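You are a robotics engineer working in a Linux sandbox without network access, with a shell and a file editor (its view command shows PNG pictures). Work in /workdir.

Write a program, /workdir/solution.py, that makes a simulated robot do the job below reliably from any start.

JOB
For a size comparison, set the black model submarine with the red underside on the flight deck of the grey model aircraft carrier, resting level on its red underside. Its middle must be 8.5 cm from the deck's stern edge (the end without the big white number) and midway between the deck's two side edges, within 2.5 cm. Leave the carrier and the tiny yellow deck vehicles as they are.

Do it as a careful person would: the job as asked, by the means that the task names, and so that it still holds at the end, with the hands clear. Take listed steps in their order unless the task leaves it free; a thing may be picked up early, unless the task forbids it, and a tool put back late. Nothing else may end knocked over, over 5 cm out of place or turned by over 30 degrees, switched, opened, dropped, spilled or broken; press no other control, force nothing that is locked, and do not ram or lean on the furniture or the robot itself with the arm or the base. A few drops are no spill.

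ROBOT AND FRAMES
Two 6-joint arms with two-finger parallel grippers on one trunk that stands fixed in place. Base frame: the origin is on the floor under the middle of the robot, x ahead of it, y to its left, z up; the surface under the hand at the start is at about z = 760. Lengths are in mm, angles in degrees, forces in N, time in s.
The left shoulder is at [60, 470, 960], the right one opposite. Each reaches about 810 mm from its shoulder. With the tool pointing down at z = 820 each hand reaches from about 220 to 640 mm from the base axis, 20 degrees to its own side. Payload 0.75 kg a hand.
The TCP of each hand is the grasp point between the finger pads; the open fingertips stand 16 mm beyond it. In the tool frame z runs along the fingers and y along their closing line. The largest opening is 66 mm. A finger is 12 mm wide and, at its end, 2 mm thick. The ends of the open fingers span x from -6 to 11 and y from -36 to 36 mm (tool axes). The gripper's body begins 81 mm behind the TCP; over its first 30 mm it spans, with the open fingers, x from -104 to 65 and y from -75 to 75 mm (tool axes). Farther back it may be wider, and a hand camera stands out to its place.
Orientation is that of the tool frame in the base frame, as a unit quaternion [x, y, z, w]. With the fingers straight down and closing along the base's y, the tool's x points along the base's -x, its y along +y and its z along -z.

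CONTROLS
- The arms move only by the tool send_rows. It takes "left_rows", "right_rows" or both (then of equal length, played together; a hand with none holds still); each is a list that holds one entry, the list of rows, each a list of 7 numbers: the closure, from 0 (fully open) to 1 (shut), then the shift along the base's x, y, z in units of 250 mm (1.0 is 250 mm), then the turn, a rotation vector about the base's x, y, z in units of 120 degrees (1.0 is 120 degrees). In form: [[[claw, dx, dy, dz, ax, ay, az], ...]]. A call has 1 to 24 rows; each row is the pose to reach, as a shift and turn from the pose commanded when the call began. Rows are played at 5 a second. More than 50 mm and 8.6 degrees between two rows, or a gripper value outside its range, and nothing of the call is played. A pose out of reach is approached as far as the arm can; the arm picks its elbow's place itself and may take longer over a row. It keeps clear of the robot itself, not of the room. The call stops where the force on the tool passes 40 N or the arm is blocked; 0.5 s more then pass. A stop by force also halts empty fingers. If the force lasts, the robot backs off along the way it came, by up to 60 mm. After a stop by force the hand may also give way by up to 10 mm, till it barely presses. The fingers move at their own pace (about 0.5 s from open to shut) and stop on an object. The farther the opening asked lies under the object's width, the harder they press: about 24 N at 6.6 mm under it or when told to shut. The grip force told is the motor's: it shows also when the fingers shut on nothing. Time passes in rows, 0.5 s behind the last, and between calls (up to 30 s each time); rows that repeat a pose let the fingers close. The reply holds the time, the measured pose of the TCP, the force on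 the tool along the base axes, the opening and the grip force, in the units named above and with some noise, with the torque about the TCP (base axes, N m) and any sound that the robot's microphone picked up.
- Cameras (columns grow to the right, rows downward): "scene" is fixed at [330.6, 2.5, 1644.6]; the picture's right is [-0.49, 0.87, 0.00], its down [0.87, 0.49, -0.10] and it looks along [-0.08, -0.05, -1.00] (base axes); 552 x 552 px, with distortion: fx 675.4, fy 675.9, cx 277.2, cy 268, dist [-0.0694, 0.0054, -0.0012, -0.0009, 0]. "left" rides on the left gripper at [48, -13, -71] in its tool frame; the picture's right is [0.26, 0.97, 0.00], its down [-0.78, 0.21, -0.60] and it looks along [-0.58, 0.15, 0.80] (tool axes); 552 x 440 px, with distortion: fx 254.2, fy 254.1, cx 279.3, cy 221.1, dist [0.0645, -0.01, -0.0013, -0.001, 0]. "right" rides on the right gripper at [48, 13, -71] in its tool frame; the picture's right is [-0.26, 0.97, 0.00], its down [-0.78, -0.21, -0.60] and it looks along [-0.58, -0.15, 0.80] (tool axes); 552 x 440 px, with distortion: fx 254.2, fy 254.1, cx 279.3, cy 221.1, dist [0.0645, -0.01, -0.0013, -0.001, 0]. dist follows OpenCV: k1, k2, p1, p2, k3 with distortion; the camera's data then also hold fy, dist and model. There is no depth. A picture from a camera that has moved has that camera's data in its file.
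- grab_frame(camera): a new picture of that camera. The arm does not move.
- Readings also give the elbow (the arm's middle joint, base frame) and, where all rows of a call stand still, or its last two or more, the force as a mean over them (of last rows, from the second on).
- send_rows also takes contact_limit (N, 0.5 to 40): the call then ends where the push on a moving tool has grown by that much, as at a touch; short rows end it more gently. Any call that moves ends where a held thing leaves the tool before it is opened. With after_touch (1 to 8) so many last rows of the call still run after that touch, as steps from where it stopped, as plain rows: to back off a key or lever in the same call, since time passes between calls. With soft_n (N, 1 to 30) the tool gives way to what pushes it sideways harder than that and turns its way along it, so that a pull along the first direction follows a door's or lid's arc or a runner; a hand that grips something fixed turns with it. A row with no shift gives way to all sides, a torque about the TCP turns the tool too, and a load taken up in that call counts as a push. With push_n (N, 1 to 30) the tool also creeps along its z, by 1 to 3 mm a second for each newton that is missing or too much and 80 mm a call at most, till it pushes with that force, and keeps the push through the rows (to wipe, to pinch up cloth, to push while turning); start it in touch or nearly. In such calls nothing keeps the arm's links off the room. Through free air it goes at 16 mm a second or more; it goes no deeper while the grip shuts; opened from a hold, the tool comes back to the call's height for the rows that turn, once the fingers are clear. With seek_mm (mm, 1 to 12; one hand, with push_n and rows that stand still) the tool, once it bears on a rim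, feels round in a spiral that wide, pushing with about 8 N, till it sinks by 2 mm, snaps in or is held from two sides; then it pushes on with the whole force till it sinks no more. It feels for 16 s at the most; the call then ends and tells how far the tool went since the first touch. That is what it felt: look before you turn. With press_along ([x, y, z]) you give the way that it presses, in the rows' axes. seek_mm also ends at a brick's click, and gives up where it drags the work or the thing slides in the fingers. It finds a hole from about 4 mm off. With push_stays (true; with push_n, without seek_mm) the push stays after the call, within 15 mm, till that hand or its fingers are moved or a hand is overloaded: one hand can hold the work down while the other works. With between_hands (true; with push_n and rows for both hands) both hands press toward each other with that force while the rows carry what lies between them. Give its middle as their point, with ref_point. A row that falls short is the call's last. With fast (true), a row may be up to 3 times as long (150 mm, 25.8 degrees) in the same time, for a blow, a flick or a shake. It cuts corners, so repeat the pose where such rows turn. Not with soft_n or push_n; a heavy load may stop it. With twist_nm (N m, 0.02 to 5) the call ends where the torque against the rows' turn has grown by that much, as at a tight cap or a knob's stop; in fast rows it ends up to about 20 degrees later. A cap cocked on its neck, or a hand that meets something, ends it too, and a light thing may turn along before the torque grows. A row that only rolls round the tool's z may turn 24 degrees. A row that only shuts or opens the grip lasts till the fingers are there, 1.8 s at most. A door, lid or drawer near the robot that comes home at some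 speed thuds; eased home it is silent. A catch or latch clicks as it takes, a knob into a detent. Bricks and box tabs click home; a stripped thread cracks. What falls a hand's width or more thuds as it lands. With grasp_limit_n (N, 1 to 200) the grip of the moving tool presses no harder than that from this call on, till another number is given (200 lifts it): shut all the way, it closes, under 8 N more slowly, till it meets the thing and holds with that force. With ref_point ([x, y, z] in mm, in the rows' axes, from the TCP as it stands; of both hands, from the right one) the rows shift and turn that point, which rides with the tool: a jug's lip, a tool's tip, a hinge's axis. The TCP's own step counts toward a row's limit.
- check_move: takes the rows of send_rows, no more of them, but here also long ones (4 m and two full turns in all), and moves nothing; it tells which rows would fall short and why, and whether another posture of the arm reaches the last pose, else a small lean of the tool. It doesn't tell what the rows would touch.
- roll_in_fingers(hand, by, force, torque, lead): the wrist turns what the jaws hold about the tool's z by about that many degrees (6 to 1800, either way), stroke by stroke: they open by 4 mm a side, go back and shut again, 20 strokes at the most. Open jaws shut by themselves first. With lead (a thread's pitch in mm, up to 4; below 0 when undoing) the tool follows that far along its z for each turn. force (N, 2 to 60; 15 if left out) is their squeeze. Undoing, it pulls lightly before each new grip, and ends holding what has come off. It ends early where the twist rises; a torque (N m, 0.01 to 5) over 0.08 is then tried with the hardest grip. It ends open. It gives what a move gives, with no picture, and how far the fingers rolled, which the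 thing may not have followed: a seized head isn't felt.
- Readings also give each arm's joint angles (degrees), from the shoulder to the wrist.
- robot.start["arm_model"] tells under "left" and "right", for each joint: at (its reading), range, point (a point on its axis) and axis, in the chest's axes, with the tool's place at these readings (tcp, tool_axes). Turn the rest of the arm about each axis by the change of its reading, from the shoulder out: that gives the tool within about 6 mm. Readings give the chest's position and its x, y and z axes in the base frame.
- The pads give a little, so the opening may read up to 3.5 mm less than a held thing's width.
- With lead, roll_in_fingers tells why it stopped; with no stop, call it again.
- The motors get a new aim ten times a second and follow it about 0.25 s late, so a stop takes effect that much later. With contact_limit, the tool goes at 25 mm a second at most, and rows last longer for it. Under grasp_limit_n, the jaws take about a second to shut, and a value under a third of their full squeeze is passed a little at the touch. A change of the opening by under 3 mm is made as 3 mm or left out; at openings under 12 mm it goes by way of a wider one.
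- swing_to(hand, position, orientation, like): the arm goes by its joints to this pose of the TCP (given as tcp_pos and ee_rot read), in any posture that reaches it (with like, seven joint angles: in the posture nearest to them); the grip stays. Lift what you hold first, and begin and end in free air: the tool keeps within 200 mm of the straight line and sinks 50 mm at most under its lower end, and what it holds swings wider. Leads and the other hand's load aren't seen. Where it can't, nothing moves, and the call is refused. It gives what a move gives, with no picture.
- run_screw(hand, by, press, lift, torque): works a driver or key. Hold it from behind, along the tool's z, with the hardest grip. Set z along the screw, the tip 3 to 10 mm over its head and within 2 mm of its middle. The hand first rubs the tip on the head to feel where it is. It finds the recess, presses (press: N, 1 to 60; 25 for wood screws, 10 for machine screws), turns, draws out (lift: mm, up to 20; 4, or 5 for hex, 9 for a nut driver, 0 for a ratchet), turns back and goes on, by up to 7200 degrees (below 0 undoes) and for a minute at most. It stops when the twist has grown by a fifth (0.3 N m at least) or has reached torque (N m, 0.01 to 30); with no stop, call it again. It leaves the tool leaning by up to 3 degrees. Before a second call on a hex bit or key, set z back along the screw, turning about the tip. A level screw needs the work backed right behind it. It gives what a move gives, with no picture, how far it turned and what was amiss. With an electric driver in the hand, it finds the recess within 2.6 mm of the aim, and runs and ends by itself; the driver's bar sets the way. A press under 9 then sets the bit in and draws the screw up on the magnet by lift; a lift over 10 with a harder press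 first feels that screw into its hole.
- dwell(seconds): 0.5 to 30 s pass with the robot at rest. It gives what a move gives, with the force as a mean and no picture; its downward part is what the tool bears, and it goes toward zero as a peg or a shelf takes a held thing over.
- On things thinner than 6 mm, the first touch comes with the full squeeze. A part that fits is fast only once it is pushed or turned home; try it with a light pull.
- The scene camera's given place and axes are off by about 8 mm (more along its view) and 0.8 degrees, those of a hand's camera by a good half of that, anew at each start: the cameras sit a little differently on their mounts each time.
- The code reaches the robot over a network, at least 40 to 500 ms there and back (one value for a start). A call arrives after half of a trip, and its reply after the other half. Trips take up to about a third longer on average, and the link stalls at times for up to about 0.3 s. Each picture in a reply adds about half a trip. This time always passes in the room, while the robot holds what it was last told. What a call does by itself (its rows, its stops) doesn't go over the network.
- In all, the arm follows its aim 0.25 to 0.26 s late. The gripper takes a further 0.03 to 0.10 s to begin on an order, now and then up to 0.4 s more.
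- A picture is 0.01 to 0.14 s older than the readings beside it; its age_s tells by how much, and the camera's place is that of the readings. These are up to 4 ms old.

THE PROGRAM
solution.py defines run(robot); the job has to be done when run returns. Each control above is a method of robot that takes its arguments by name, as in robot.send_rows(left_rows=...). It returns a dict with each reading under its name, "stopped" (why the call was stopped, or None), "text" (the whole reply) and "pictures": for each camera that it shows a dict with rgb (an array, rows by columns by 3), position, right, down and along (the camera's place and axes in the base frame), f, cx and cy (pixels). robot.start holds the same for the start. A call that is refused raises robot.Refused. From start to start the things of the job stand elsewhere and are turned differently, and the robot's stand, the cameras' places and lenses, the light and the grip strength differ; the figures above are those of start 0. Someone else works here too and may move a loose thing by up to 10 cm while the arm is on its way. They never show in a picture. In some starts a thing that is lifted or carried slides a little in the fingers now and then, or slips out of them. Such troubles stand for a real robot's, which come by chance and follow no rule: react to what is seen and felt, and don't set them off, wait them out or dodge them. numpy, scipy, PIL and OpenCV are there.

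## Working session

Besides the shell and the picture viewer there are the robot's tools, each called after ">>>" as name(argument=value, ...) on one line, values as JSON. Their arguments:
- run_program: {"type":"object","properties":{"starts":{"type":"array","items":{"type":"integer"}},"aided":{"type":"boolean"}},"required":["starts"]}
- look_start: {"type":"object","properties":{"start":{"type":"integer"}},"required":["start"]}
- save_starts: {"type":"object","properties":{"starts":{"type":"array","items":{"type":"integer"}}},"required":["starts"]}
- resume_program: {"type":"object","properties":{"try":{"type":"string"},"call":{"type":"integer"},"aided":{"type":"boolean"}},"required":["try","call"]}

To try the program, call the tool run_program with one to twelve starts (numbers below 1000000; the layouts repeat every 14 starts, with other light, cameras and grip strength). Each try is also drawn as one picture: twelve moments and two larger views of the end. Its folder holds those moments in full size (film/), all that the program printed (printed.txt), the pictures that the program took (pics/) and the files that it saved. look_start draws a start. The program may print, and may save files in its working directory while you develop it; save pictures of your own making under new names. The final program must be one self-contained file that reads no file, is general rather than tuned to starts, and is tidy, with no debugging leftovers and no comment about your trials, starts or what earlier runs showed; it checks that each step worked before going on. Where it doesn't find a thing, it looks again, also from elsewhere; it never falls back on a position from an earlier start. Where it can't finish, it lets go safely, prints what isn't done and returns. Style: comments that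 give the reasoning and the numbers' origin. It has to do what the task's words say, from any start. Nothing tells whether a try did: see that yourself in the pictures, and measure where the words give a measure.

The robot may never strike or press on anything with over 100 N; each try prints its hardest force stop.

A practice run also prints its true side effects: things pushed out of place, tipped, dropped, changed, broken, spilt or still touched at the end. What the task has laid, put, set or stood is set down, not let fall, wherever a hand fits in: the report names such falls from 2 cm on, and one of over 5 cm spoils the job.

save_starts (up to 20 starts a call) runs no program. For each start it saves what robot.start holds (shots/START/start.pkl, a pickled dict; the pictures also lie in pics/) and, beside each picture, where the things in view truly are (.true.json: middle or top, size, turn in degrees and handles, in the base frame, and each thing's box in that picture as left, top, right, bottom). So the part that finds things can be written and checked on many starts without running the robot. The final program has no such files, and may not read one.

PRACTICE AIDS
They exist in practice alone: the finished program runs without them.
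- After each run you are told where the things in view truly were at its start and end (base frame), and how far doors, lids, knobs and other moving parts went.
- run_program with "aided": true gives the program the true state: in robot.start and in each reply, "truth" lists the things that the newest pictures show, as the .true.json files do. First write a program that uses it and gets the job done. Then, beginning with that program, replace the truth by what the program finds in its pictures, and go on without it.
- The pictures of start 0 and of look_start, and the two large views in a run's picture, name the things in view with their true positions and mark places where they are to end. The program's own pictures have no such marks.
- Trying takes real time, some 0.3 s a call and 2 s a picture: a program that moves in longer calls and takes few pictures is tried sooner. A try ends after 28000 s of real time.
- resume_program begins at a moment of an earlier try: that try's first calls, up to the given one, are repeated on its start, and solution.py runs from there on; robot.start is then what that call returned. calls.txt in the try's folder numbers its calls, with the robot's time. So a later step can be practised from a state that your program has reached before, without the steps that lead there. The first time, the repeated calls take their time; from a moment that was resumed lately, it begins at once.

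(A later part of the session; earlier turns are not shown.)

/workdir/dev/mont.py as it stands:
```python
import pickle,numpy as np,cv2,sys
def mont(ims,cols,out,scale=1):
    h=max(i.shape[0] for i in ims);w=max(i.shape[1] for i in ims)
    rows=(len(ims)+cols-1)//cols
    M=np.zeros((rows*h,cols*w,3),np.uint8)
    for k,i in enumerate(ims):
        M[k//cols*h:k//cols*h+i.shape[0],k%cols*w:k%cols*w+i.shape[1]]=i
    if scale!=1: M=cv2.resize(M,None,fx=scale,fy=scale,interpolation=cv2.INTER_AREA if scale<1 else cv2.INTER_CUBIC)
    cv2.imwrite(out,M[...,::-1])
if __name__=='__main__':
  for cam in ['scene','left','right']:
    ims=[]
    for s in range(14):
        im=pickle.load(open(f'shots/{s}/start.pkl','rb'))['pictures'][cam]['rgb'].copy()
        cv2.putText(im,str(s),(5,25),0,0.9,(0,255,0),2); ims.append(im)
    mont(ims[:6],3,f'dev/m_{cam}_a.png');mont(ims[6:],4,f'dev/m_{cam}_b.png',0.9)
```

```bash
cd /workdir; python3 dev/brief.py runs/016_* | cut -c1-230; grep -h KEYS runs/016_start30/notes.txt
```

```text
== runs/016_start25 Done: the submarine rests on the aft flight deck.
  13.8 PLAN left turn 0 pitch 30 along 4 lean 0 open 40 depth 6.5 -> 0 [68.9 -176.0 -73.0] -0.0   P0 336 -32 777 y90 t0 | 512 35 842 y90
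  61.3 PLAN left turn 0 pitch 35 along 4 lean 0 open 40 depth 6.5 -> 0 [68.9 -176.0 -73.0] -0.0 
  102.6 push -0.11 height -1.38 misses -0.42 -0.59 -0.44 0.05
  107.8 GRIP wanted 0 got 3.18 in tool [-5.9 0.1 4.7] jump [-1.3 0.6 -0.1]   P10 335 -31 777 y90 t3 | 512 35 842 y90
  149.0 released, tips 3.63   P18 513 37 865 y90 t1 | 512 35 842 y90
  158.1 result [-0.7 -2.0 -1.2] 0.94   P20 512 37 859 y89 t1 | 512 35 842 y90
== runs/016_start30 Trouble: the submarine lies 184 mm off, rolled by 2 degrees.
Done: the submarine rests on the aft flight deck.
  11.1 PLAN left turn 0 pitch 45 along -20 lean 5 open 40 depth 6.1 -> 0 [148.0 -175.0 -73.0] 10.0   P0 391 -162 777 y90 t0 | 562 -15 842 y90
  61.1 PLAN left turn 0 pitch 45 along -20 lean 10 open 40 depth 4.2 -> 0 [148.0 -175.0 -73.0] 20.0 
  81.9 PLAN right turn 180 pitch 20 along 4 lean 0 open 40 depth 6.5 -> 0 [221.5 -150.7 -72.5] -0.0   P6 416 -238 777 y91 t5 | 562 -15 842 y90
  131.8 PLAN right turn 180 pitch 20 along 4 lean 0 open 40 depth 6.5 -> 0 [221.5 -150.7 -72.5] 0.0 
  172.5 push 0.89 height 0.7 misses 1.38 1.0 0.56 0.21
  177.4 GRIP wanted 0 got 7.2 in tool [-0.7 -0.3 12.0] jump [0.3 0.5 -0.2]   P16 416 -238 777 y91 t7 | 562 -15 842 y90
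  186.2 push 1.3 height 1.16 misses 1.38 1.1 0.56 -0.16
  190.8 GRIP wanted 0 got 10.55 in tool [-0.6 -0.0 12.4] jump [-0.0 0.1 -0.1]   P18 417 -238 777 y91 t11 | 562 -15 842 y90
  204.3 push 1.88 height 1.67 misses 1.62 0.94 0.94 0.84 0.9 0.79 0.76 0.51
  208.9 GRIP wanted 0 got 3.76 in tool [-1.0 0.1 13.0] jump [-0.0 0.4 -0.1]   P20 421 -238 777 y92 t3 | 562 -15 842 y90
  255.2 released, tips 6.59   P29 398 -14 783 y90 t1 | 562 -15 842 y90
  263.1 result [1.6 -164.7 -81.7] 2.14   P32 399 -12 777 y90 t1 | 562 -15 842 y90
  263.1 PLAN left turn 0 pitch 45 along -8 lean 0 open 40 depth 6.5 -> 0 [1.6 -164.7 -72.7] 20.0 
  306.8 PLAN left turn 0 pitch 45 along -20 lean 0 open 40 depth 6.5 -> 0 [1.6 -164.7 -72.7] 20.0 
  346.0 push -0.32 height 2.63 misses 1.05 0.7 0.72 1.4 1.58 0.93 0.71 0.39
  368.4 push -0.33 height 3.46 misses 1.08 1.28 1.61 0.43 1.39 0.88 1.07 1.23 1.06 0.82
  391.6 push -0.36 height 2.77 misses 1.39 1.67 2.12 1.7 1.54 1.42 0.93 1.28 1.08 1.16
  412.0 push -0.34 height -2.31 misses 2.29 1.64 1.22 1.14 1.41 1.08 0.63 0.67 -0.15
  417.6 GRIP wanted 0 got 1.08 in tool [2.1 0.1 10.1] jump [-0.5 0.4 -0.2]   P45 397 -12 777 y96 t2 | 562 -15 842 y90
    436.1 held 0.76 3 17.4 [560.1 -2.5 873.9] [-69.6 -6.3 5.2] moved [0.0 -0.1 -3.1 1.8 1.4 0.1] P50 558 -4 884 y110 t10 | 562 -15 842 y90
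  451.2 released, tips -0.42   P53 563 -12 866 y110 t2 | 562 -15 842 y90
  458.9 result [-0.6 -2.1 0.6] 2.08   P55 562 -13 859 y110 t2 | 562 -15 842 y90
== runs/016_start32 Done: the submarine rests on the aft flight deck.
  10.2 PLAN left turn 180 pitch 10 along 4 lean 0 open 40 depth 6.5 -> 0 [87.9 -194.4 -73.0] 0.0   P0 300 157 777 y135 t0 | 373 351 842 y135
  53.2 PLAN left turn 180 pitch 10 along 4 lean 0 open 40 depth 6.5 -> 0 [87.9 -194.4 -73.0] 0.0 
  99.8 push 0.35 height -1.28 misses -0.03 -0.26
  105.1 GRIP wanted 0 got -9.16 in tool [8.6 0.2 11.3] jump [-2.1 0.7 -0.6]   P10 302 159 777 y135 t12 | 373 351 842 y135
  113.4 push -1.54 height -0.15 misses -1.37 0.12
  118.7 GRIP wanted 0 got 6.89 in tool [10.6 0.1 12.4] jump [-1.8 -0.2 -0.9]   P12 299 156 778 y133 t5 | 373 351 842 y135
  163.1 released, tips 3.09   P20 371 356 866 y135 t2 | 373 351 842 y135
  172.4 result [-2.8 -0.8 -1.3] 0.28   P22 370 356 859 y135 t2 | 373 351 842 y135
== runs/016_start33 Trouble: the left camera does not see both deck and fingertips.
Done: the submarine rests on the aft flight deck.
  14.1 PLAN left turn 0 pitch 45 along -20 lean 0 open 40 depth 6.5 -> 0 [0.4 -177.0 -73.0] 20.0   P0 387 -15 777 y90 t0 | 562 -15 842 y90
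  71.2 TROUBLE the left camera does not see both deck and fingertips 
  83.5 PLAN left turn 0 pitch 45 along -20 lean 0 open 40 depth 6.5 -> 0 [0.3 -177.0 -73.0] 20.0 
  138.2 PLAN left turn 0 pitch 45 along -20 lean 0 open 40 depth 6.5 -> 0 [0.3 -177.0 -73.0] 20.0 
  180.3 push 0.13 height 0.86 misses 0.02 0.33 0.56 -0.36
  185.2 GRIP wanted 0 got 0.35 in tool [6.1 0.2 18.3] jump [0.1 0.3 0.0]   P16 386 -15 777 y90 t0 | 562 -15 842 y90
  222.6 released, tips 10.42   P24 567 -8 867 y110 t1 | 562 -15 842 y90
  231.2 result [-0.6 3.1 -0.2] 2.45   P27 567 -9 859 y110 t0 | 562 -15 842 y90
== runs/016_start34 Done: the submarine rests on the aft flight deck.
  12.6 PLAN left turn 0 pitch 35 along -20 lean 5 open 28 depth 6.5 -> 0 [94.8 -141.1 -73.0] -0.0   P0 371 -109 777 y90 t0 | 512 -15 842 y90
  61.2 PLAN left turn 0 pitch 35 along -20 lean 5 open 28 depth 6.5 -> 0 [94.8 -141.1 -73.0] 10.0 
  100.2 push -0.99 height -1.38 misses 1.04 1.08 0.14
  105.1 GRIP wanted 5 got -0.37 in tool [13.1 0.0 18.6] jump [-0.2 0.4 -0.2]   P10 370 -108 777 y90 t1 | 512 -15 842 y90
    118.1 held 0.96 3 17.3 [359.2 -6.2 793.0] [-90.7 -3.6 -4.7] moved [0.0 0.0 -1.2 3.2 -0.4 0.1] P13 359 -11 800 y90 t6 | 512 -15 842 y90
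    128.4 held 0.92 3 17.3 [514.4 -7.7 876.0] [-80.6 -7.0 -3.3] moved [-0.0 0.1 -1.6 3.9 -0.6 -0.2] P15 514 -15 884 y100 t8 | 512 -15 842 y90
  154.9 released, tips 2.83   P18 515 -14 870 y100 t1 | 512 -15 842 y90
  162.9 result [1.5 0.6 0.0] -0.36   P20 515 -15 859 y100 t1 | 512 -15 842 y90
== runs/016_start35 Done: the submarine rests on the aft flight deck.
  13.5 PLAN left turn 0 pitch 35 along 4 lean 0 open 40 depth 6.5 -> 0 [125.1 -175.7 -73.0] 0.0   P0 338 -88 777 y90 t0 | 512 35 842 y90
  60.5 PLAN left turn 0 pitch 35 along 4 lean 0 open 40 depth 6.5 -> 0 [125.1 -175.7 -73.0] 0.0 
  98.0 push -0.04 height -1.52 misses 1.37 0.15
  102.7 GRIP wanted 0 got -0.67 in tool [-7.5 0.2 4.3] jump [0.6 0.5 0.0]   P10 337 -88 777 y90 t0 | 512 35 842 y90
  148.4 released, tips 3.92   P18 515 36 869 y90 t1 | 512 35 842 y90
  156.7 result [1.0 2.2 0.2] 2.14   P20 517 36 859 y90 t1 | 512 35 842 y90
== runs/016_start36 Done: the submarine rests on the aft flight deck.
  10.2 PLAN left turn 180 pitch 10 along 4 lean 0 open 40 depth 6.5 -> 0 [123.7 -174.5 -73.0] 0.0   P0 304 178 777 y135 t0 | 337 387 842 y135
  50.1 PLAN left turn 180 pitch 10 along 4 lean 0 open 40 depth 6.5 -> 0 [123.7 -174.5 -73.0] -0.0 
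  72.0 PLAN left turn 180 pitch 10 along 4 lean 0 open 40 depth 6.5 -> 0 [185.2 -160.7 -72.8] -0.0   P6 352 146 777 y136 t4 | 337 387 842 y135
  110.5 push 1.14 height -2.41 misses 0.56 0.06
  115.0 GRIP wanted 0 got -10.37 in tool [-3.6 0.6 8.7] jump [0.1 1.0 -0.0]   P13 355 149 777 y135 t13 | 337 387 842 y135
  124.7 push -1.39 height -1.96 misses -0.88 -0.61 0.46 0.33
  129.6 GRIP wanted 0 got -10.74 in tool [-6.7 0.0 7.6] jump [1.1 1.1 0.1]   P15 354 149 777 y135 t13 | 337 387 842 y135
  139.4 push -1.62 height -2.52 misses 0.11 -0.65 0.79 0.06
  144.1 GRIP wanted 0 got -13.07 in tool [-9.6 -0.1 6.7] jump [1.4 1.0 0.2]   P17 353 149 777 y135 t15 | 337 387 842 y135
  156.9 push -1.97 height -2.93 misses -1.56 -1.07 0.52 0.85 1.85 0.24
  161.8 GRIP wanted 0 got 10.31 in tool [-12.0 -0.2 6.2] jump [1.0 -1.7 0.2]   P19 348 145 777 y135 t9 | 337 387 842 y135
  168.7 push 1.61 height -2.95 misses -1.02 0.23
  173.4 GRIP wanted 0 got 2.81 in tool [-13.7 -0.2 5.8] jump [1.6 -1.2 0.6]   P21 349 147 777 y135 t1 | 337 387 842 y135
  173.4 carrier (0.78, 35385) [-5.9 3.8 -0.0 0.0 0.0 -0.0]   P22 348 147 777 y135 t1
  216.9 released, tips 3.94   P30 339 388 867 y135 t2 | 337 387 842 y135
  225.1 result [2.0 -1.7 -1.0] -0.81   P32 339 387 859 y135 t2 | 337 387 842 y135
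== runs/016_start41 Trouble: the fingers do not get down round the submarine.
Done: the submarine rests on the aft flight deck.
  13.5 PLAN left turn 0 pitch 40 along -8 lean 5 open 28 depth 6.5 -> 0 [-20.0 -145.3 -73.0] 10.0   P0 370 9 777 y90 t0 | 512 -15 842 y90
  62.3 PLAN left turn 0 pitch 40 along 4 lean 5 open 28 depth 6.5 -> 0 [-20.0 -145.3 -73.0] 10.0 
  84.9 PLAN left turn 0 pitch 45 along -8 lean 0 open 40 depth 6.5 -> 0 [52.8 -159.0 -72.1] 0.0   P6 355 -66 777 y89 t0 | 512 -15 842 y90
  128.6 push -0.07 height 7.82 misses -2.19 -0.57 1.34 1.77 1.03 0.96 0.82 2.09 -0.2
  160.0 push -0.03 height 12.76 misses 3.75 1.92 1.97 2.07 1.36 1.44 1.65 1.05 0.96 1.37
  180.7 push 0.1 height 16.74 misses 1.85 1.9 1.27 0.85 2.02 2.0 0.66 0.74 0.92 0.79
  196.2 TROUBLE the fingers do not get down round the submarine 
  211.3 PLAN left turn 0 pitch 45 along 4 lean 0 open 40 depth 6.5 -> 0 [54.7 -160.3 -73.0] 10.0   P18 355 -66 777 y89 t0 | 514 -16 842 y90
  256.6 PLAN left turn 0 pitch 45 along -8 lean 0 open 40 depth 6.5 -> 0 [54.7 -160.3 -73.0] 0.0 
  295.3 push -0.09 height -1.29 misses 0.83 0.69 0.14
  299.9 GRIP wanted 0 got -0.91 in tool [2.9 0.1 11.4] jump [0.3 -0.2 -0.1] 
  343.4 released, tips 6.02   P36 515 -14 864 y89 t1 | 514 -16 842 y90
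  351.1 result [-0.2 -0.6 0.0] 1.62   P38 516 -14 859 y90 t2 | 514 -16 842 y90
 11.1 KEYS ['stopped', 'text', 'taken', 'truth', 'pictures'] ['stopped', 'text', 't', 'left_tcp_pos', 'left_ee_rot', 'left_contact_force', 'left_mean force', 'left_moment', 'left_grip_width', 'left_gripper_force', 'left_joint angles', 'left_elbow', 'right_tcp_pos', 'right_ee_rot', 'right_contact_force', 'right_mean force', 'right_moment', 'right_grip_width', 'right_gripper_force', 'right_joint angles', 'right_elbow', "right joints allow a turn about the tool's z of", 'chest position', 'chest axes', 'truth', 'pictures']
```

```bash
cd /workdir; for r in runs/016_*; do echo $r; grep -hE "survey|offsets" $r/notes.txt | sed 's/  */ /g' | cut -c1-210; done
```

```text
runs/016_start25
 50.7 survey 206.0 (0.86, 30795) shift [ 3.7 -4.0 -2.0] [ -3.2 -11.5 14.0 -5.4 4.9 2.4]
 50.7 offsets [ 0.5 0.4 0.2 -3.4 0.8 -2.0] z 0.76 rough [ 1.5 5.4 0.8 -1.4 2.8 -0.1] [-0.1 0.0 0.1 -2.8 -1.3 -0.0]
 56.1 survey 126.0 (0.89, 24461) shift [ 3.8 -4.1 -2.3] [ 4.1 1.3 -1.7 -1.7 1.1 0.3]
 56.1 offsets [ 1.2 0.2 0.3 -5.4 -0.1 -1.5] z 0.04 rough [ 9.1 7.7 -1.2 -0.6 -0.5 -0.1] [-0.1 -0.9 1.2 -1.2 -0.3 -0.1] [ 0.1 1.0 -1.2 0.5 -0.6 0.1]
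 61.3 survey 60 (0.97, 17139) shift [ 3.7 -4.0 -2.0] [ 0.3 0.4 0.6 -1.4 0.9 -0.4]
 61.3 offsets [ 1.3 0.2 0.3 -6.0 -0.3 -1.2] z -0.39 rough [10.3 8.2 -0.9 -1.1 0.5 -0.4] [-0.3 -0.8 1.6 -0.9 -0.1 0.0] [ 0.2 0.4 -1.0 0.8 -0.3 0.2] [ 0.0 0.5 -0.5 -0.5 -1.1 -0.2]
 61.3 offsets [ 1.3 0.2 0.3 -6.0 -0.3 -1.2] z -0.39 rough [10.3 8.2 -0.9 -1.1 0.5 -0.4] [-0.3 -0.8 1.6 -0.9 -0.1 0.0] [ 0.2 0.4 -1.0 0.8 -0.3 0.2] [ 0.0 0.5 -0.5 -0.5 -1.1 -0.2]
runs/016_start30
 51.2 survey 206.0 (0.8, 30624) shift [ 1.2 -2.5 -2.1] [ 0.1 -3.5 -1.3 -1.1 2.0 -0.8]
 51.2 offsets [ 0.0 -0.2 -0.0 -1.0 -0.3 0.6] z -0.6 rough [ 3.7 0.3 -0.7 -0.6 1.6 -0.4] [-0.0 0.0 -0.1 -1.6 -0.6 -0.1]
 56.5 survey 126.0 (0.78, 30086) shift [ 1.3 -2.6 -2.1] [-0.2 -2.0 1.4 0.3 0.1 -0.1]
 56.5 offsets [-0.0 -0.0 0.2 -0.2 -0.7 0.1] z -0.63 rough [ 4.9 -2.8 -0.4 -0.1 0.1 -0.2] [-0.2 0.1 -0.3 -1.6 -1.1 -0.1] [ 0.2 -0.0 0.3 -0.1 -0.1 -0.0]
 61.1 survey 60 (0.97, 19640) shift [ 1.2 -2.6 -2.2] [ 0.6 0.6 -1.4 -0.6 0.8 0.1]
 61.1 offsets [-0.0 -0.1 0.3 -0.3 -0.9 -0.2] z -0.95 rough [ 5.9 -2.2 -1.7 -0.5 0.5 -0.2] [-0.2 0.1 0.0 -1.4 -1.0 -0.1] [ 0.2 -0.3 0.6 0.2 0.0 -0.0] [ 0.0 0.2 -0.7 -0.5 -0.5 0.1]
 61.1 offsets [-0.0 -0.1 0.3 -0.3 -0.9 -0.2] z -0.95 rough [ 5.9 -2.2 -1.7 -0.5 0.5 -0.2] [-0.2 0.1 0.0 -1.4 -1.0 -0.1] [ 0.2 -0.3 0.6 0.2 0.0 -0.0] [ 0.0 0.2 -0.7 -0.5 -0.5 0.1]
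121.4 survey 207.68 (0.87, 28857) shift [ 0.3 -0.4 -3.2] [-9.4 5.1 -3.5 3.7 3.8 -6.5]
121.4 offsets [ 0.4 -0.2 -0.4 -1.4 0.8 -6.6] z -2.21 rough [-4.3 0.6 -0.6 -0.1 -1.1 -1.1] [-0.0 -0.0 -0.0 1.1 -0.1 -0.2]
126.8 survey 127.68 (0.9, 28567) shift [ 0.2 -0.4 -3.1] [-0.4 0.5 2.3 0.1 -0.5 0.2]
126.8 offsets [ 0.4 -0.0 -0.4 -1.1 0.7 -6.8] z -2.04 rough [-3.8 1.5 0.6 0.2 -0.5 -0.9] [-0.1 0.2 -1.0 1.1 -0.0 -0.2] [ 0.1 -0.2 0.9 0.5 0.2 -0.0]
131.8 survey 167.68 (0.89, 29274) shift [ 0.2 -0.4 -3.2] [ 0.1 -0.2 -0.3 -0.0 -0.3 -0.1]
131.8 offsets [ 0.4 -0.0 -0.5 -1.1 0.7 -6.8] z -2.01 rough [-3.9 1.4 0.1 -0.0 -0.3 -1.1] [-0.2 0.2 -1.2 1.1 -0.0 -0.1] [-0.0 -0.1 0.7 0.5 0.2 0.0] [ 0.2 -0.1 0.4 0.3 -0.0 -0.1]
131.8 offsets [ 0.4 -0.0 -0.5 -1.1 0.7 -6.8] z -2.01 rough [-3.9 1.4 0.1 -0.0 -0.3 -1.1] [-0.2 0.2 -1.2 1.1 -0.0 -0.1] [-0.0 -0.1 0.7 0.5 0.2 0.0] [ 0.2 -0.1 0.4 0.3 -0.0 -0.1]
297.0 survey 207.31 (0.8, 30644) shift [ 1.1 -2.5 -2.0] [-2.4 -3.8 0.4 -1.2 2.1 0.2]
297.0 offsets [ 0.1 -0.1 -0.0 -0.9 -0.2 -0.4] z -1.6 rough [ 1.6 0.3 -0.3 -0.4 1.0 -0.1] [-0.0 0.0 -0.0 -1.1 -0.4 -0.0]
302.1 survey 127.31 (0.78, 29733) shift [ 1.2 -2.6 -1.7] [-0.4 -1.5 1.3 -0.3 0.8 -0.2]
302.1 offsets [-0.0 -0.0 0.1 -0.4 -0.4 -0.8] z -1.73 rough [ 2.2 -1.3 -0.1 -0.6 0.9 -0.1] [-0.0 0.2 -0.4 -1.1 -0.7 0.0] [ 0.1 -0.1 0.4 -0.9 -0.6 -0.1]
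306.8 survey 167.31 (0.81, 30631) shift [ 0.9 -2.6 -0.9] [ 0.2 -0.4 0.1 0.4 -0.0 0.1]
306.8 offsets [-0.0 0.0 0.1 -0.3 -0.4 -0.9] z -1.56 rough [ 2.6 -1.7 0.1 0.3 -0.0 -0.1] [-0.1 0.1 -0.6 -1.1 -0.7 0.0] [-0.1 -0.1 0.2 -0.9 -0.6 -0.1] [0.2 0.0 0.4 0.0 0.3 0.0]
306.8 offsets [-0.0 0.0 0.1 -0.3 -0.4 -0.9] z -1.56 rough [ 2.6 -1.7 0.1 0.3 -0.0 -0.1] [-0.1 0.1 -0.6 -1.1 -0.7 0.0] [-0.1 -0.1 0.2 -0.9 -0.6 -0.1] [0.2 0.0 0.4 0.0 0.3 0.0]
runs/016_start32
 42.1 survey 206.0 (0.88, 27478) shift [-8.3 -1.3 6.6] [-18.2 -3.7 -2.4 -1.4 0.4 -4.4]
 42.1 offsets [-0.3 0.1 -0.3 -0.9 -0.6 3.7] z -1.01 rough [-7.3 3.8 -1.1 -0.4 -1.2 -0.5] [-0.1 -0.0 -0.1 0.5 -1.1 -0.1]
 47.8 survey 126.0 (0.91, 28388) shift [-8.2 -1.3 6.4] [ 0.4 1.0 -0.8 -1.3 -0.9 0.1]
 47.8 offsets [-0.1 0.1 -0.2 -1.4 -0.4 3.9] z -1.71 rough [-7.7 7.3 -2.3 -0.7 -0.8 -0.4] [-0.1 -0.2 0.4 0.9 -0.7 -0.1] [ 0.0 0.2 -0.5 0.1 -1.1 -0.0]
 53.2 survey 60 (0.94, 24476) shift [-8.0 -1.2 5.8] [-0.8 1.0 -0.3 -0.7 -0.9 -0.0]
 53.2 offsets [-0.0 0.1 -0.2 -1.5 -0.1 4.1] z -1.77 rough [-10.3 9.0 -2.4 -0.4 -0.6 -0.4] [-0.3 -0.2 0.7 0.9 -0.3 -0.0] [ 0.4 0.1 -0.2 0.1 -0.7 -0.0] [-0.3 0.1 -0.6 0.1 -0.7 -0.0]
 53.2 offsets [-0.0 0.1 -0.2 -1.5 -0.1 4.1] z -1.77 rough [-10.3 9.0 -2.4 -0.4 -0.6 -0.4] [-0.3 -0.2 0.7 0.9 -0.3 -0.0] [ 0.4 0.1 -0.2 0.1 -0.7 -0.0] [-0.3 0.1 -0.6 0.1 -0.7 -0.0]
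runs/016_start33
 55.0 survey 206.0 (0.73, 30620) shift [-4.3 -2.1 2.6] False
 60.5 survey 126.0 (0.78, 29933) shift [-4.1 -2.1 2.2] [-21.3 7.0 -8.0 2.1 0.8 -0.4]
 60.5 offsets [-0.1 0.0 -0.6 1.6 -0.9 -1.2] z 0.88 rough [-11.7 4.1 1.0 1.0 -0.2 0.5] [-0.0 -0.1 0.1 0.2 1.0 0.1]
 66.3 survey 166.0 (0.75, 30334) shift [-4.2 -2.1 2.1] False
 71.2 survey 246.0 (0.7, 30485) shift [-3.9 -2.0 1.7] False
120.9 survey 206.0 (0.73, 30601) shift [-4.2 -2.1 2.3] False
127.1 survey 126.0 (0.78, 30320) shift [-4.1 -2.1 2.2] [-21.5 6.8 -8.7 2.0 0.5 -0.4]
127.1 offsets [-0.1 -0.0 -0.6 1.6 -0.8 -1.1] z 0.7 rough [-11.8 3.9 0.8 0.9 -0.6 0.5] [-0.0 -0.1 0.1 0.6 0.9 0.1]
133.2 survey 166.0 (0.78, 30483) shift [-4.3 -2.1 2.3] [ 2.7 -2.7 1.7 1.4 -1.3 0.1]
133.2 offsets [-0.7 0.0 -0.7 2.0 0.8 -0.6] z 1.36 rough [-16.0 3.2 1.4 1.1 0.3 0.2] [-0.4 -0.5 0.1 -0.8 0.2 -0.1] [ 0.4 0.3 0.1 -0.3 1.1 0.1]
138.2 survey 246.0 (0.71, 30467) shift [-4.1 -2.0 2.1] False
138.2 offsets [-0.7 0.0 -0.7 2.0 0.8 -0.6] z 1.37 rough [-16.0 3.3 1.4 1.1 0.3 0.2] [-0.4 -0.5 0.1 -0.8 0.2 -0.1] [ 0.4 0.3 0.1 -0.3 1.1 0.1]
runs/016_start34
 51.1 survey 206.0 (0.87, 30638) shift [ 0.1 1.7 -6.0] [ 11.6 -22.2 2.4 -1.1 -1.1 -0.9]
 51.1 offsets [-0.5 -0.4 0.1 -1.0 2.0 1.6] z -1.16 rough [ 4.7 -8.8 -1.3 0.2 0.4 -0.2] [ 0.1 0.0 -0.1 -0.4 0.2 -0.0]
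 56.5 survey 126.0 (0.88, 28583) shift [ 0.2 1.7 -6.3] [ 1.7 -1.5 1.8 0.1 0.5 -0.0]
 56.5 offsets [-0.2 -0.2 0.2 -1.0 0.8 1.2] z -1.32 rough [ 9.9 -12.8 -0.9 -0.1 -0.2 -0.1] [-0.1 -0.2 -0.5 0.3 -0.1 -0.0] [ 0.2 0.3 0.4 0.2 -0.1 0.0]
 61.2 survey 60 (0.98, 17225) shift [ 0.3 1.7 -6.3] [-0.2 0.7 0.4 -0.4 0.2 -0.0]
 61.2 offsets [-0.2 -0.2 0.3 -1.1 0.7 1.3] z -1.39 rough [ 9.8 -11.9 -1.0 -0.3 0.1 -0.2] [-0.0 -0.1 -0.7 0.4 -0.0 -0.0] [ 0.4 0.2 0.2 0.3 -0.0 0.0] [-0.2 -0.0 0.4 -0.1 -0.3 -0.0]
 61.2 offsets [-0.2 -0.2 0.3 -1.1 0.7 1.3] z -1.39 rough [ 9.8 -11.9 -1.0 -0.3 0.1 -0.2] [-0.0 -0.1 -0.7 0.4 -0.0 -0.0] [ 0.4 0.2 0.2 0.3 -0.0 0.0] [-0.2 -0.0 0.4 -0.1 -0.3 -0.0]
runs/016_start35
 50.8 survey 206.0 (0.87, 31016) shift [-5.2 5.5 10.0] [-4.4 2.4 -4.2 0.7 -0.8 -2.8]
 50.8 offsets [-0.2 -0.1 -0.0 0.0 -1.1 2.2] z -0.47 rough [ 0.6 0.6 -0.5 -0.3 -0.3 -0.4] [-0.0 0.0 -0.0 0.3 -0.3 -0.1]
 55.9 survey 126.0 (0.89, 26540) shift [-5.2 5.5 9.9] [-1.1 -0.0 1.1 0.1 -0.6 -0.1]
 55.9 offsets [-0.4 -0.0 -0.1 0.3 -0.8 2.4] z -0.27 rough [-1.5 0.7 0.3 -0.0 -0.2 -0.4] [ 0.1 0.2 -0.6 -0.2 -0.5 0.0] [-0.1 -0.2 0.5 0.2 -0.0 -0.1]
 60.5 survey 60 (0.96, 17522) shift [-5.1 5.4 9.6] [ 0.0 -0.0 -0.3 -0.3 -0.1 0.1]
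 60.5 offsets [-0.3 0.0 -0.1 0.2 -0.8 2.5] z -0.35 rough [-1.6 0.8 -0.2 -0.3 -0.0 -0.3] [ 0.1 0.2 -0.7 -0.2 -0.4 0.0] [-0.1 -0.2 0.5 0.1 0.0 -0.1] [-0.0 -0.1 0.2 0.0 -0.3 0.0]
 60.5 offsets [-0.3 0.0 -0.1 0.2 -0.8 2.5] z -0.35 rough [-1.6 0.8 -0.2 -0.3 -0.0 -0.3] [ 0.1 0.2 -0.7 -0.2 -0.4 0.0] [-0.1 -0.2 0.5 0.1 0.0 -0.1] [-0.0 -0.1 0.2 0.0 -0.3 0.0]
runs/016_start36
 39.8 survey 206.0 (0.85, 28765) shift [-3.5 -0.3 0.3] [ 1.3 -22.0 0.9 -0.2 -2.2 -4.0]
 39.8 offsets [-0.6 0.1 0.1 -1.2 1.0 3.0] z 0.2 rough [-1.5 -5.2 0.2 1.8 -1.7 -0.4] [ 0.0 -0.0 0.0 2.5 0.1 -0.1]
 45.5 survey 126.0 (0.86, 28762) shift [-3.4 -0.3 0.0] [-3.0 -3.6 -3.5 0.0 -1.9 -0.5]
 45.5 offsets [-1.4 0.0 0.0 0.3 2.2 2.0] z -0.56 rough [-12.8 -11.4 -2.3 -1.1 -0.4 -0.7] [-0.3 0.6 1.7 0.5 0.3 0.0] [ 0.2 -0.7 -1.8 -0.5 -1.0 -0.1]
 50.1 survey 60 (0.88, 25756) shift [-3.2 -0.2 -0.2] [-1.1 -0.5 -0.8 -0.1 -1.4 -0.2]
 50.1 offsets [-1.4 -0.1 0.2 0.7 2.7 2.0] z -1.44 rough [-17.4 -12.8 -3.1 -0.3 -0.8 -0.6] [-0.3 0.3 2.6 -0.2 0.5 -0.0] [ 0.3 -0.1 -0.7 -1.1 -0.8 -0.0] [ 0.0 -0.4 -1.6 0.4 -0.8 -0.1]
 50.1 offsets [-1.4 -0.1 0.2 0.7 2.7 2.0] z -1.44 rough [-17.4 -12.8 -3.1 -0.3 -0.8 -0.6] [-0.3 0.3 2.6 -0.2 0.5 -0.0] [ 0.3 -0.1 -0.7 -1.1 -0.8 -0.0] [ 0.0 -0.4 -1.6 0.4 -0.8 -0.1]
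runs/016_start41
 52.2 survey 206.0 (0.81, 30709) shift [ 0.5 -1.9 0.8] [-13.0 -4.3 3.1 -1.7 2.4 3.3]
 52.2 offsets [ 0.2 0.1 -0.1 -1.1 0.2 -3.5] z 0.26 rough [-4.8 1.4 0.3 -0.1 -0.6 0.6] [-0.0 -0.0 0.0 0.6 -0.1 0.1]
 57.7 survey 126.0 (0.8, 27471) shift [ 0.5 -1.9 0.6] [-0.7 0.3 0.8 0.2 -0.4 -0.0]
 57.7 offsets [ 0.1 0.1 -0.2 -1.0 0.4 -3.4] z 0.5 rough [-6.4 2.0 0.9 0.2 -0.1 0.5] [ 0.1 0.1 -0.4 0.4 -0.1 0.1] [-0.2 -0.2 0.4 0.1 0.2 0.1]
 62.3 survey 60 (0.96, 19095) shift [ 0.4 -1.9 0.7] [-0.1 -1.2 -2.0 -0.3 -0.4 -0.0]
 62.3 offsets [ 0.0 0.1 -0.1 -0.8 0.5 -3.5] z 0.11 rough [-6.8 0.9 -1.0 -0.4 -0.3 0.5] [-0.0 -0.1 0.1 0.2 -0.2 0.0] [-0.6 -0.1 0.9 -0.0 0.1 0.1] [ 0.6 0.1 -1.1 0.3 -0.4 0.0]
 62.3 offsets [ 0.0 0.1 -0.1 -0.8 0.5 -3.5] z 0.11 rough [-6.8 0.9 -1.0 -0.4 -0.3 0.5] [-0.0 -0.1 0.1 0.2 -0.2 0.0] [-0.6 -0.1 0.9 -0.0 0.1 0.1] [ 0.6 0.1 -1.1 0.3 -0.4 0.0]
247.0 survey 206.0 (0.78, 30823) shift [ 0.4 -1.9 0.8] [-12.0 -4.2 4.0 -1.8 2.1 3.2]
247.0 offsets [ 0.2 0.1 -0.2 -1.2 0.3 -3.4] z 0.06 rough [-5.4 1.9 0.1 -0.3 -0.9 0.6] [-0.0 -0.1 0.0 0.9 -0.2 0.1]
252.0 survey 126.0 (0.77, 29509) shift [ 0.4 -1.9 0.9] [-0.7 -0.1 1.2 0.7 -1.2 -0.1]
252.0 offsets [ 0.1 0.2 -0.2 -0.8 0.5 -3.3] z 0.4 rough [-6.9 1.4 1.0 0.5 -0.8 0.5] [ 0.1 0.0 -0.5 0.5 -0.5 0.1] [-0.2 -0.1 0.6 0.7 0.5 0.0]
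256.6 survey 60 (0.9, 21401) shift [ 0.4 -2.0 0.6] [-0.2 -0.8 -2.3 -0.4 -0.1 0.2]
256.6 offsets [ 0.0 0.1 -0.2 -0.8 0.7 -3.4] z 0.15 rough [-7.4 1.2 -0.9 -0.4 -0.0 0.6] [-0.1 -0.1 -0.1 0.5 -0.4 0.0] [-0.3 -0.0 1.2 0.7 0.6 -0.1] [ 0.4 0.0 -1.1 0.0 -0.4 0.1]
256.6 offsets [ 0.0 0.1 -0.2 -0.8 0.7 -3.4] z 0.15 rough [-7.4 1.2 -0.9 -0.4 -0.0 0.6] [-0.1 -0.1 -0.1 0.5 -0.4 0.0] [-0.3 -0.0 1.2 0.7 0.6 -0.1] [ 0.4 0.0 -1.1 0.0 -0.4 0.1]
```

```bash
cd /workdir; awk '$1>80 && $1<200' runs/016_start41/notes.txt | sed 's/  */ /g' | cut -c1-220
```

```text
 81.0 PIC 5 left [([370.0, 9.0, 777.0], 90.0, 0), ([512.0, -15.0, 842.0], 90.0, None)]
 81.0 spot 1.0 3 [372.0 11.8 768.9] [-90.2 0.1 2.2] moved [ 0.0 0.9 -0.1]
 83.8 go left [366.0 8.0 832.0] miss [ 1.0 -1.4 0.4 0.3 -0.2 -0.3] None [ 1.6 -1.5 5.8] [48.6 33.1 97.5 59.0 25.9 92.2] 27.9
 84.9 PIC 6 left [([355.0, -66.0, 777.0], 89.0, 0), ([512.0, -15.0, 842.0], 90.0, None)]
 84.9 spot 1.0 3 [357.0 -63.1 769.0] [-90.8 -0.3 0.3] moved [-15.0 -75.0 0.1]
 84.9 PLAN left turn 0 pitch 45 along -8 lean 0 open 40 depth 6.5 -> 0 [ 52.8 -159.0 -72.1] 0.0
 92.7 go left [354.0 9.0 967.0] miss [-2.0 2.6 0.6 -0.4 -0.1 -0.3] None [ 0.0 1.5 -8.8] [ 49.9 19.5 90.7 34.6 39.7 121.7] 27.9
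 94.3 opening 40 40.0 0.1 None
 96.5 go left [357.0 -55.0 975.0] miss [ 0.2 -0.6 4.8 0.1 0.1 0.0] None [-11.3 14.9 -2.3] [ 52.0 28.8 77.4 41.1 42.7 122.3] 40.0
 97.6 PIC 7 left [([355.0, -66.0, 777.0], 89.0, 0), ([512.0, -15.0, 842.0], 90.0, None)]
 97.6 spot 1.0 3 [357.7 -64.2 769.3] [-90.9 -0.1 1.5] moved [ 0.7 -1.1 0.4]
100.6 go left [358.0 -56.0 887.0] miss [ 2.4 -1.3 -1.1 -0.2 -0.2 0.2] None [ 1.5 -0.8 4.0] [ 52.1 35.1 83.0 51.2 34.8 109.1] 40.0
101.6 PIC 8 left [([355.0, -66.0, 777.0], 89.0, 0), ([512.0, -15.0, 842.0], 90.0, None)]
101.6 spot 1.0 3 [357.5 -63.9 768.8] [-90.8 0.1 1.5] moved [-0.1 0.3 -0.5]
104.2 go left [358.0 -56.0 831.0] miss [ 2.1 -2.1 -0.9 0.3 0.0 0.2] None [ 2.8 -4.2 4.8] [52.1 40.6 85.2 61.8 30.1 96.7] 40.0
105.3 PIC 9 left [([355.0, -66.0, 777.0], 89.0, 0), ([512.0, -15.0, 842.0], 90.0, None)]
105.3 spot 1.0 3 [357.6 -63.2 768.7] [-90.9 -0.0 1.3] moved [ 0.0 0.7 -0.1]
107.9 go left [358.0 -55.0 801.0] miss [-0.1 0.8 -0.3 -0.3 -0.1 0.1] None [-6.2 8.4 5.8] [52.1 44.8 83.7 65.1 29.0 92.7] 40.0
109.0 PIC 10 left [([355.0, -66.0, 777.0], 89.0, 0), ([512.0, -15.0, 842.0], 90.0, None)]
109.0 spot 0.99 3 [357.4 -63.0 769.1] [-90.8 0.1 0.8] moved [-0.2 0.2 0.4]
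113.6 PIC 11 left [([355.0, -66.0, 777.0], 89.0, 0), ([512.0, -15.0, 842.0], 90.0, None)]
113.6 spot 0.98 3 [357.2 -62.9 769.1] [-90.7 0.2 -0.2] moved [-0.1 0.1 -0.0]
116.0 lower 2.2 left -0.31 sent 1.43 lead [ 0.1 1.1 0.4 0.3 -0.2 -0.3]
117.2 relaxed -0.82
118.2 PIC 12 left [([355.0, -66.0, 777.0], 89.0, 0), ([512.0, -15.0, 842.0], 90.0, None)]
118.2 spot 0.98 3 [357.0 -63.0 769.0] [-90.6 0.2 -0.4] moved [-0.2 -0.1 -0.0]
118.2 miss -2.19
120.3 miss -0.57
121.5 miss 1.34
122.7 miss 1.77
123.9 miss 1.03
125.0 miss 0.96
126.2 miss 0.82
127.4 miss 2.09
128.6 miss -0.2
128.6 push -0.07 height 7.82
133.4 lower 7.82 left -0.41 sent 16.32 lead [ 0.0 0.9 0.0 0.1 -0.1 -0.2]
134.6 relaxed 1.99
135.6 PIC 13 left [([355.0, -66.0, 777.0], 89.0, 0), ([512.0, -15.0, 842.0], 90.0, None)]
135.6 spot 0.94 3 [357.4 -63.0 768.9] [-90.7 0.3 -0.4] moved [ 0.3 -0.0 -0.1]
144.9 lower 2.2 left -0.3 sent 10.59 lead [ 0.1 0.9 0.4 0.4 -0.3 -0.2]
146.1 relaxed 1.07
147.1 PIC 14 left [([355.0, -66.0, 777.0], 89.0, 0), ([512.0, -15.0, 842.0], 90.0, None)]
147.1 spot 0.86 3 [357.2 -63.0 768.8] [-90.7 0.2 -0.2] moved [-0.2 0.1 -0.1]
147.1 miss 3.75
149.5 miss 1.92
150.6 miss 1.97
151.8 miss 2.07
153.0 miss 1.36
154.2 miss 1.44
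155.3 miss 1.65
156.5 miss 1.05
157.7 miss 0.96
158.8 miss 1.37
160.0 push -0.03 height 12.76
164.9 lower 12.76 left 0.33 sent 20.85 lead [ 0.0 0.9 0.1 0.2 -0.1 -0.2]
166.0 relaxed 0.6
167.1 PIC 15 left [([355.0, -66.0, 777.0], 89.0, 0), ([512.0, -15.0, 842.0], 90.0, None)]
167.1 spot 0.88 3 [357.2 -63.0 768.6] [-90.6 0.6 0.6] moved [ 0.0 -0.1 -0.2]
167.1 miss 1.85
169.6 miss 1.9
171.3 miss 1.27
172.4 miss 0.85
173.6 miss 2.02
174.8 miss 2.0
175.9 miss 0.66
177.1 miss 0.74
178.3 miss 0.92
179.5 miss 0.79
180.7 push 0.1 height 16.74
186.5 lower 16.74 left 4.63 sent 27.12 lead [ 0.1 1.1 0.4 -0.0 -0.5 -0.6]
187.7 relaxed 6.41
188.8 PIC 16 left [([355.0, -66.0, 777.0], 89.0, 0), ([512.0, -15.0, 842.0], 90.0, None)]
188.8 spot 0.91 3 [357.4 -63.2 768.2] [-90.6 1.0 1.3] moved [ 0.2 -0.2 -0.4]
195.0 lower 7.01 left 8.49 sent 18.78 lead [ 0.1 1.1 0.3 0.7 -0.3 -0.6]
196.2 relaxed 9.08
196.2 TROUBLE the fingers do not get down round the submarine
197.2 PIC 17 left [([355.0, -66.0, 777.0], 89.0, 0), ([514.0, -15.0, 842.0], 90.0, None)]
```

```bash
cd /workdir; cat dev/showlog.py; python3 dev/showlog.py runs/016_start41/log.pkl 3 12 13 14 15 16 17; ls runs/016_start41/film; grep -n "" runs/016_start41/calls.txt | sed -n '48,62p' | cut -c1-250
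```

```text
import sys,pickle,cv2;sys.path.insert(0,'/workdir/dev')
from mont import mont
L=pickle.load(open(sys.argv[1],'rb'));ims=[]
sel=sys.argv[3:] 
for i,e in enumerate(L):
    if sel and str(i) not in sel: continue
    im=e['pic']['rgb'].copy();cv2.putText(im,f"{i} {e['tag']}",(5,20),0,0.6,(0,255,0),2);ims.append(im)
mont(ims,int(sys.argv[2]),'/workdir/dev/t.png')
00_0s.png
01_14s.png
02_62s.png
03_81s.png
04_108s.png
05_135s.png
06_159s.png
07_205s.png
08_247s.png
09_291s.png
10_338s.png
11_368s.png
48:48 117.2 s send_rows
49:49 118.2 s dwell
50:50 118.3 s grab_frame
51:51 120.3 s send_rows
52:52 121.5 s send_rows
53:53 122.7 s send_rows
54:54 123.9 s send_rows
55:55 125.0 s send_rows
56:56 126.2 s send_rows
57:57 127.4 s send_rows
58:58 128.6 s send_rows
59:59 129.9 s send_rows
60:60 131.1 s send_rows
61:61 132.2 s send_rows
62:62 133.4 s send_rows
```

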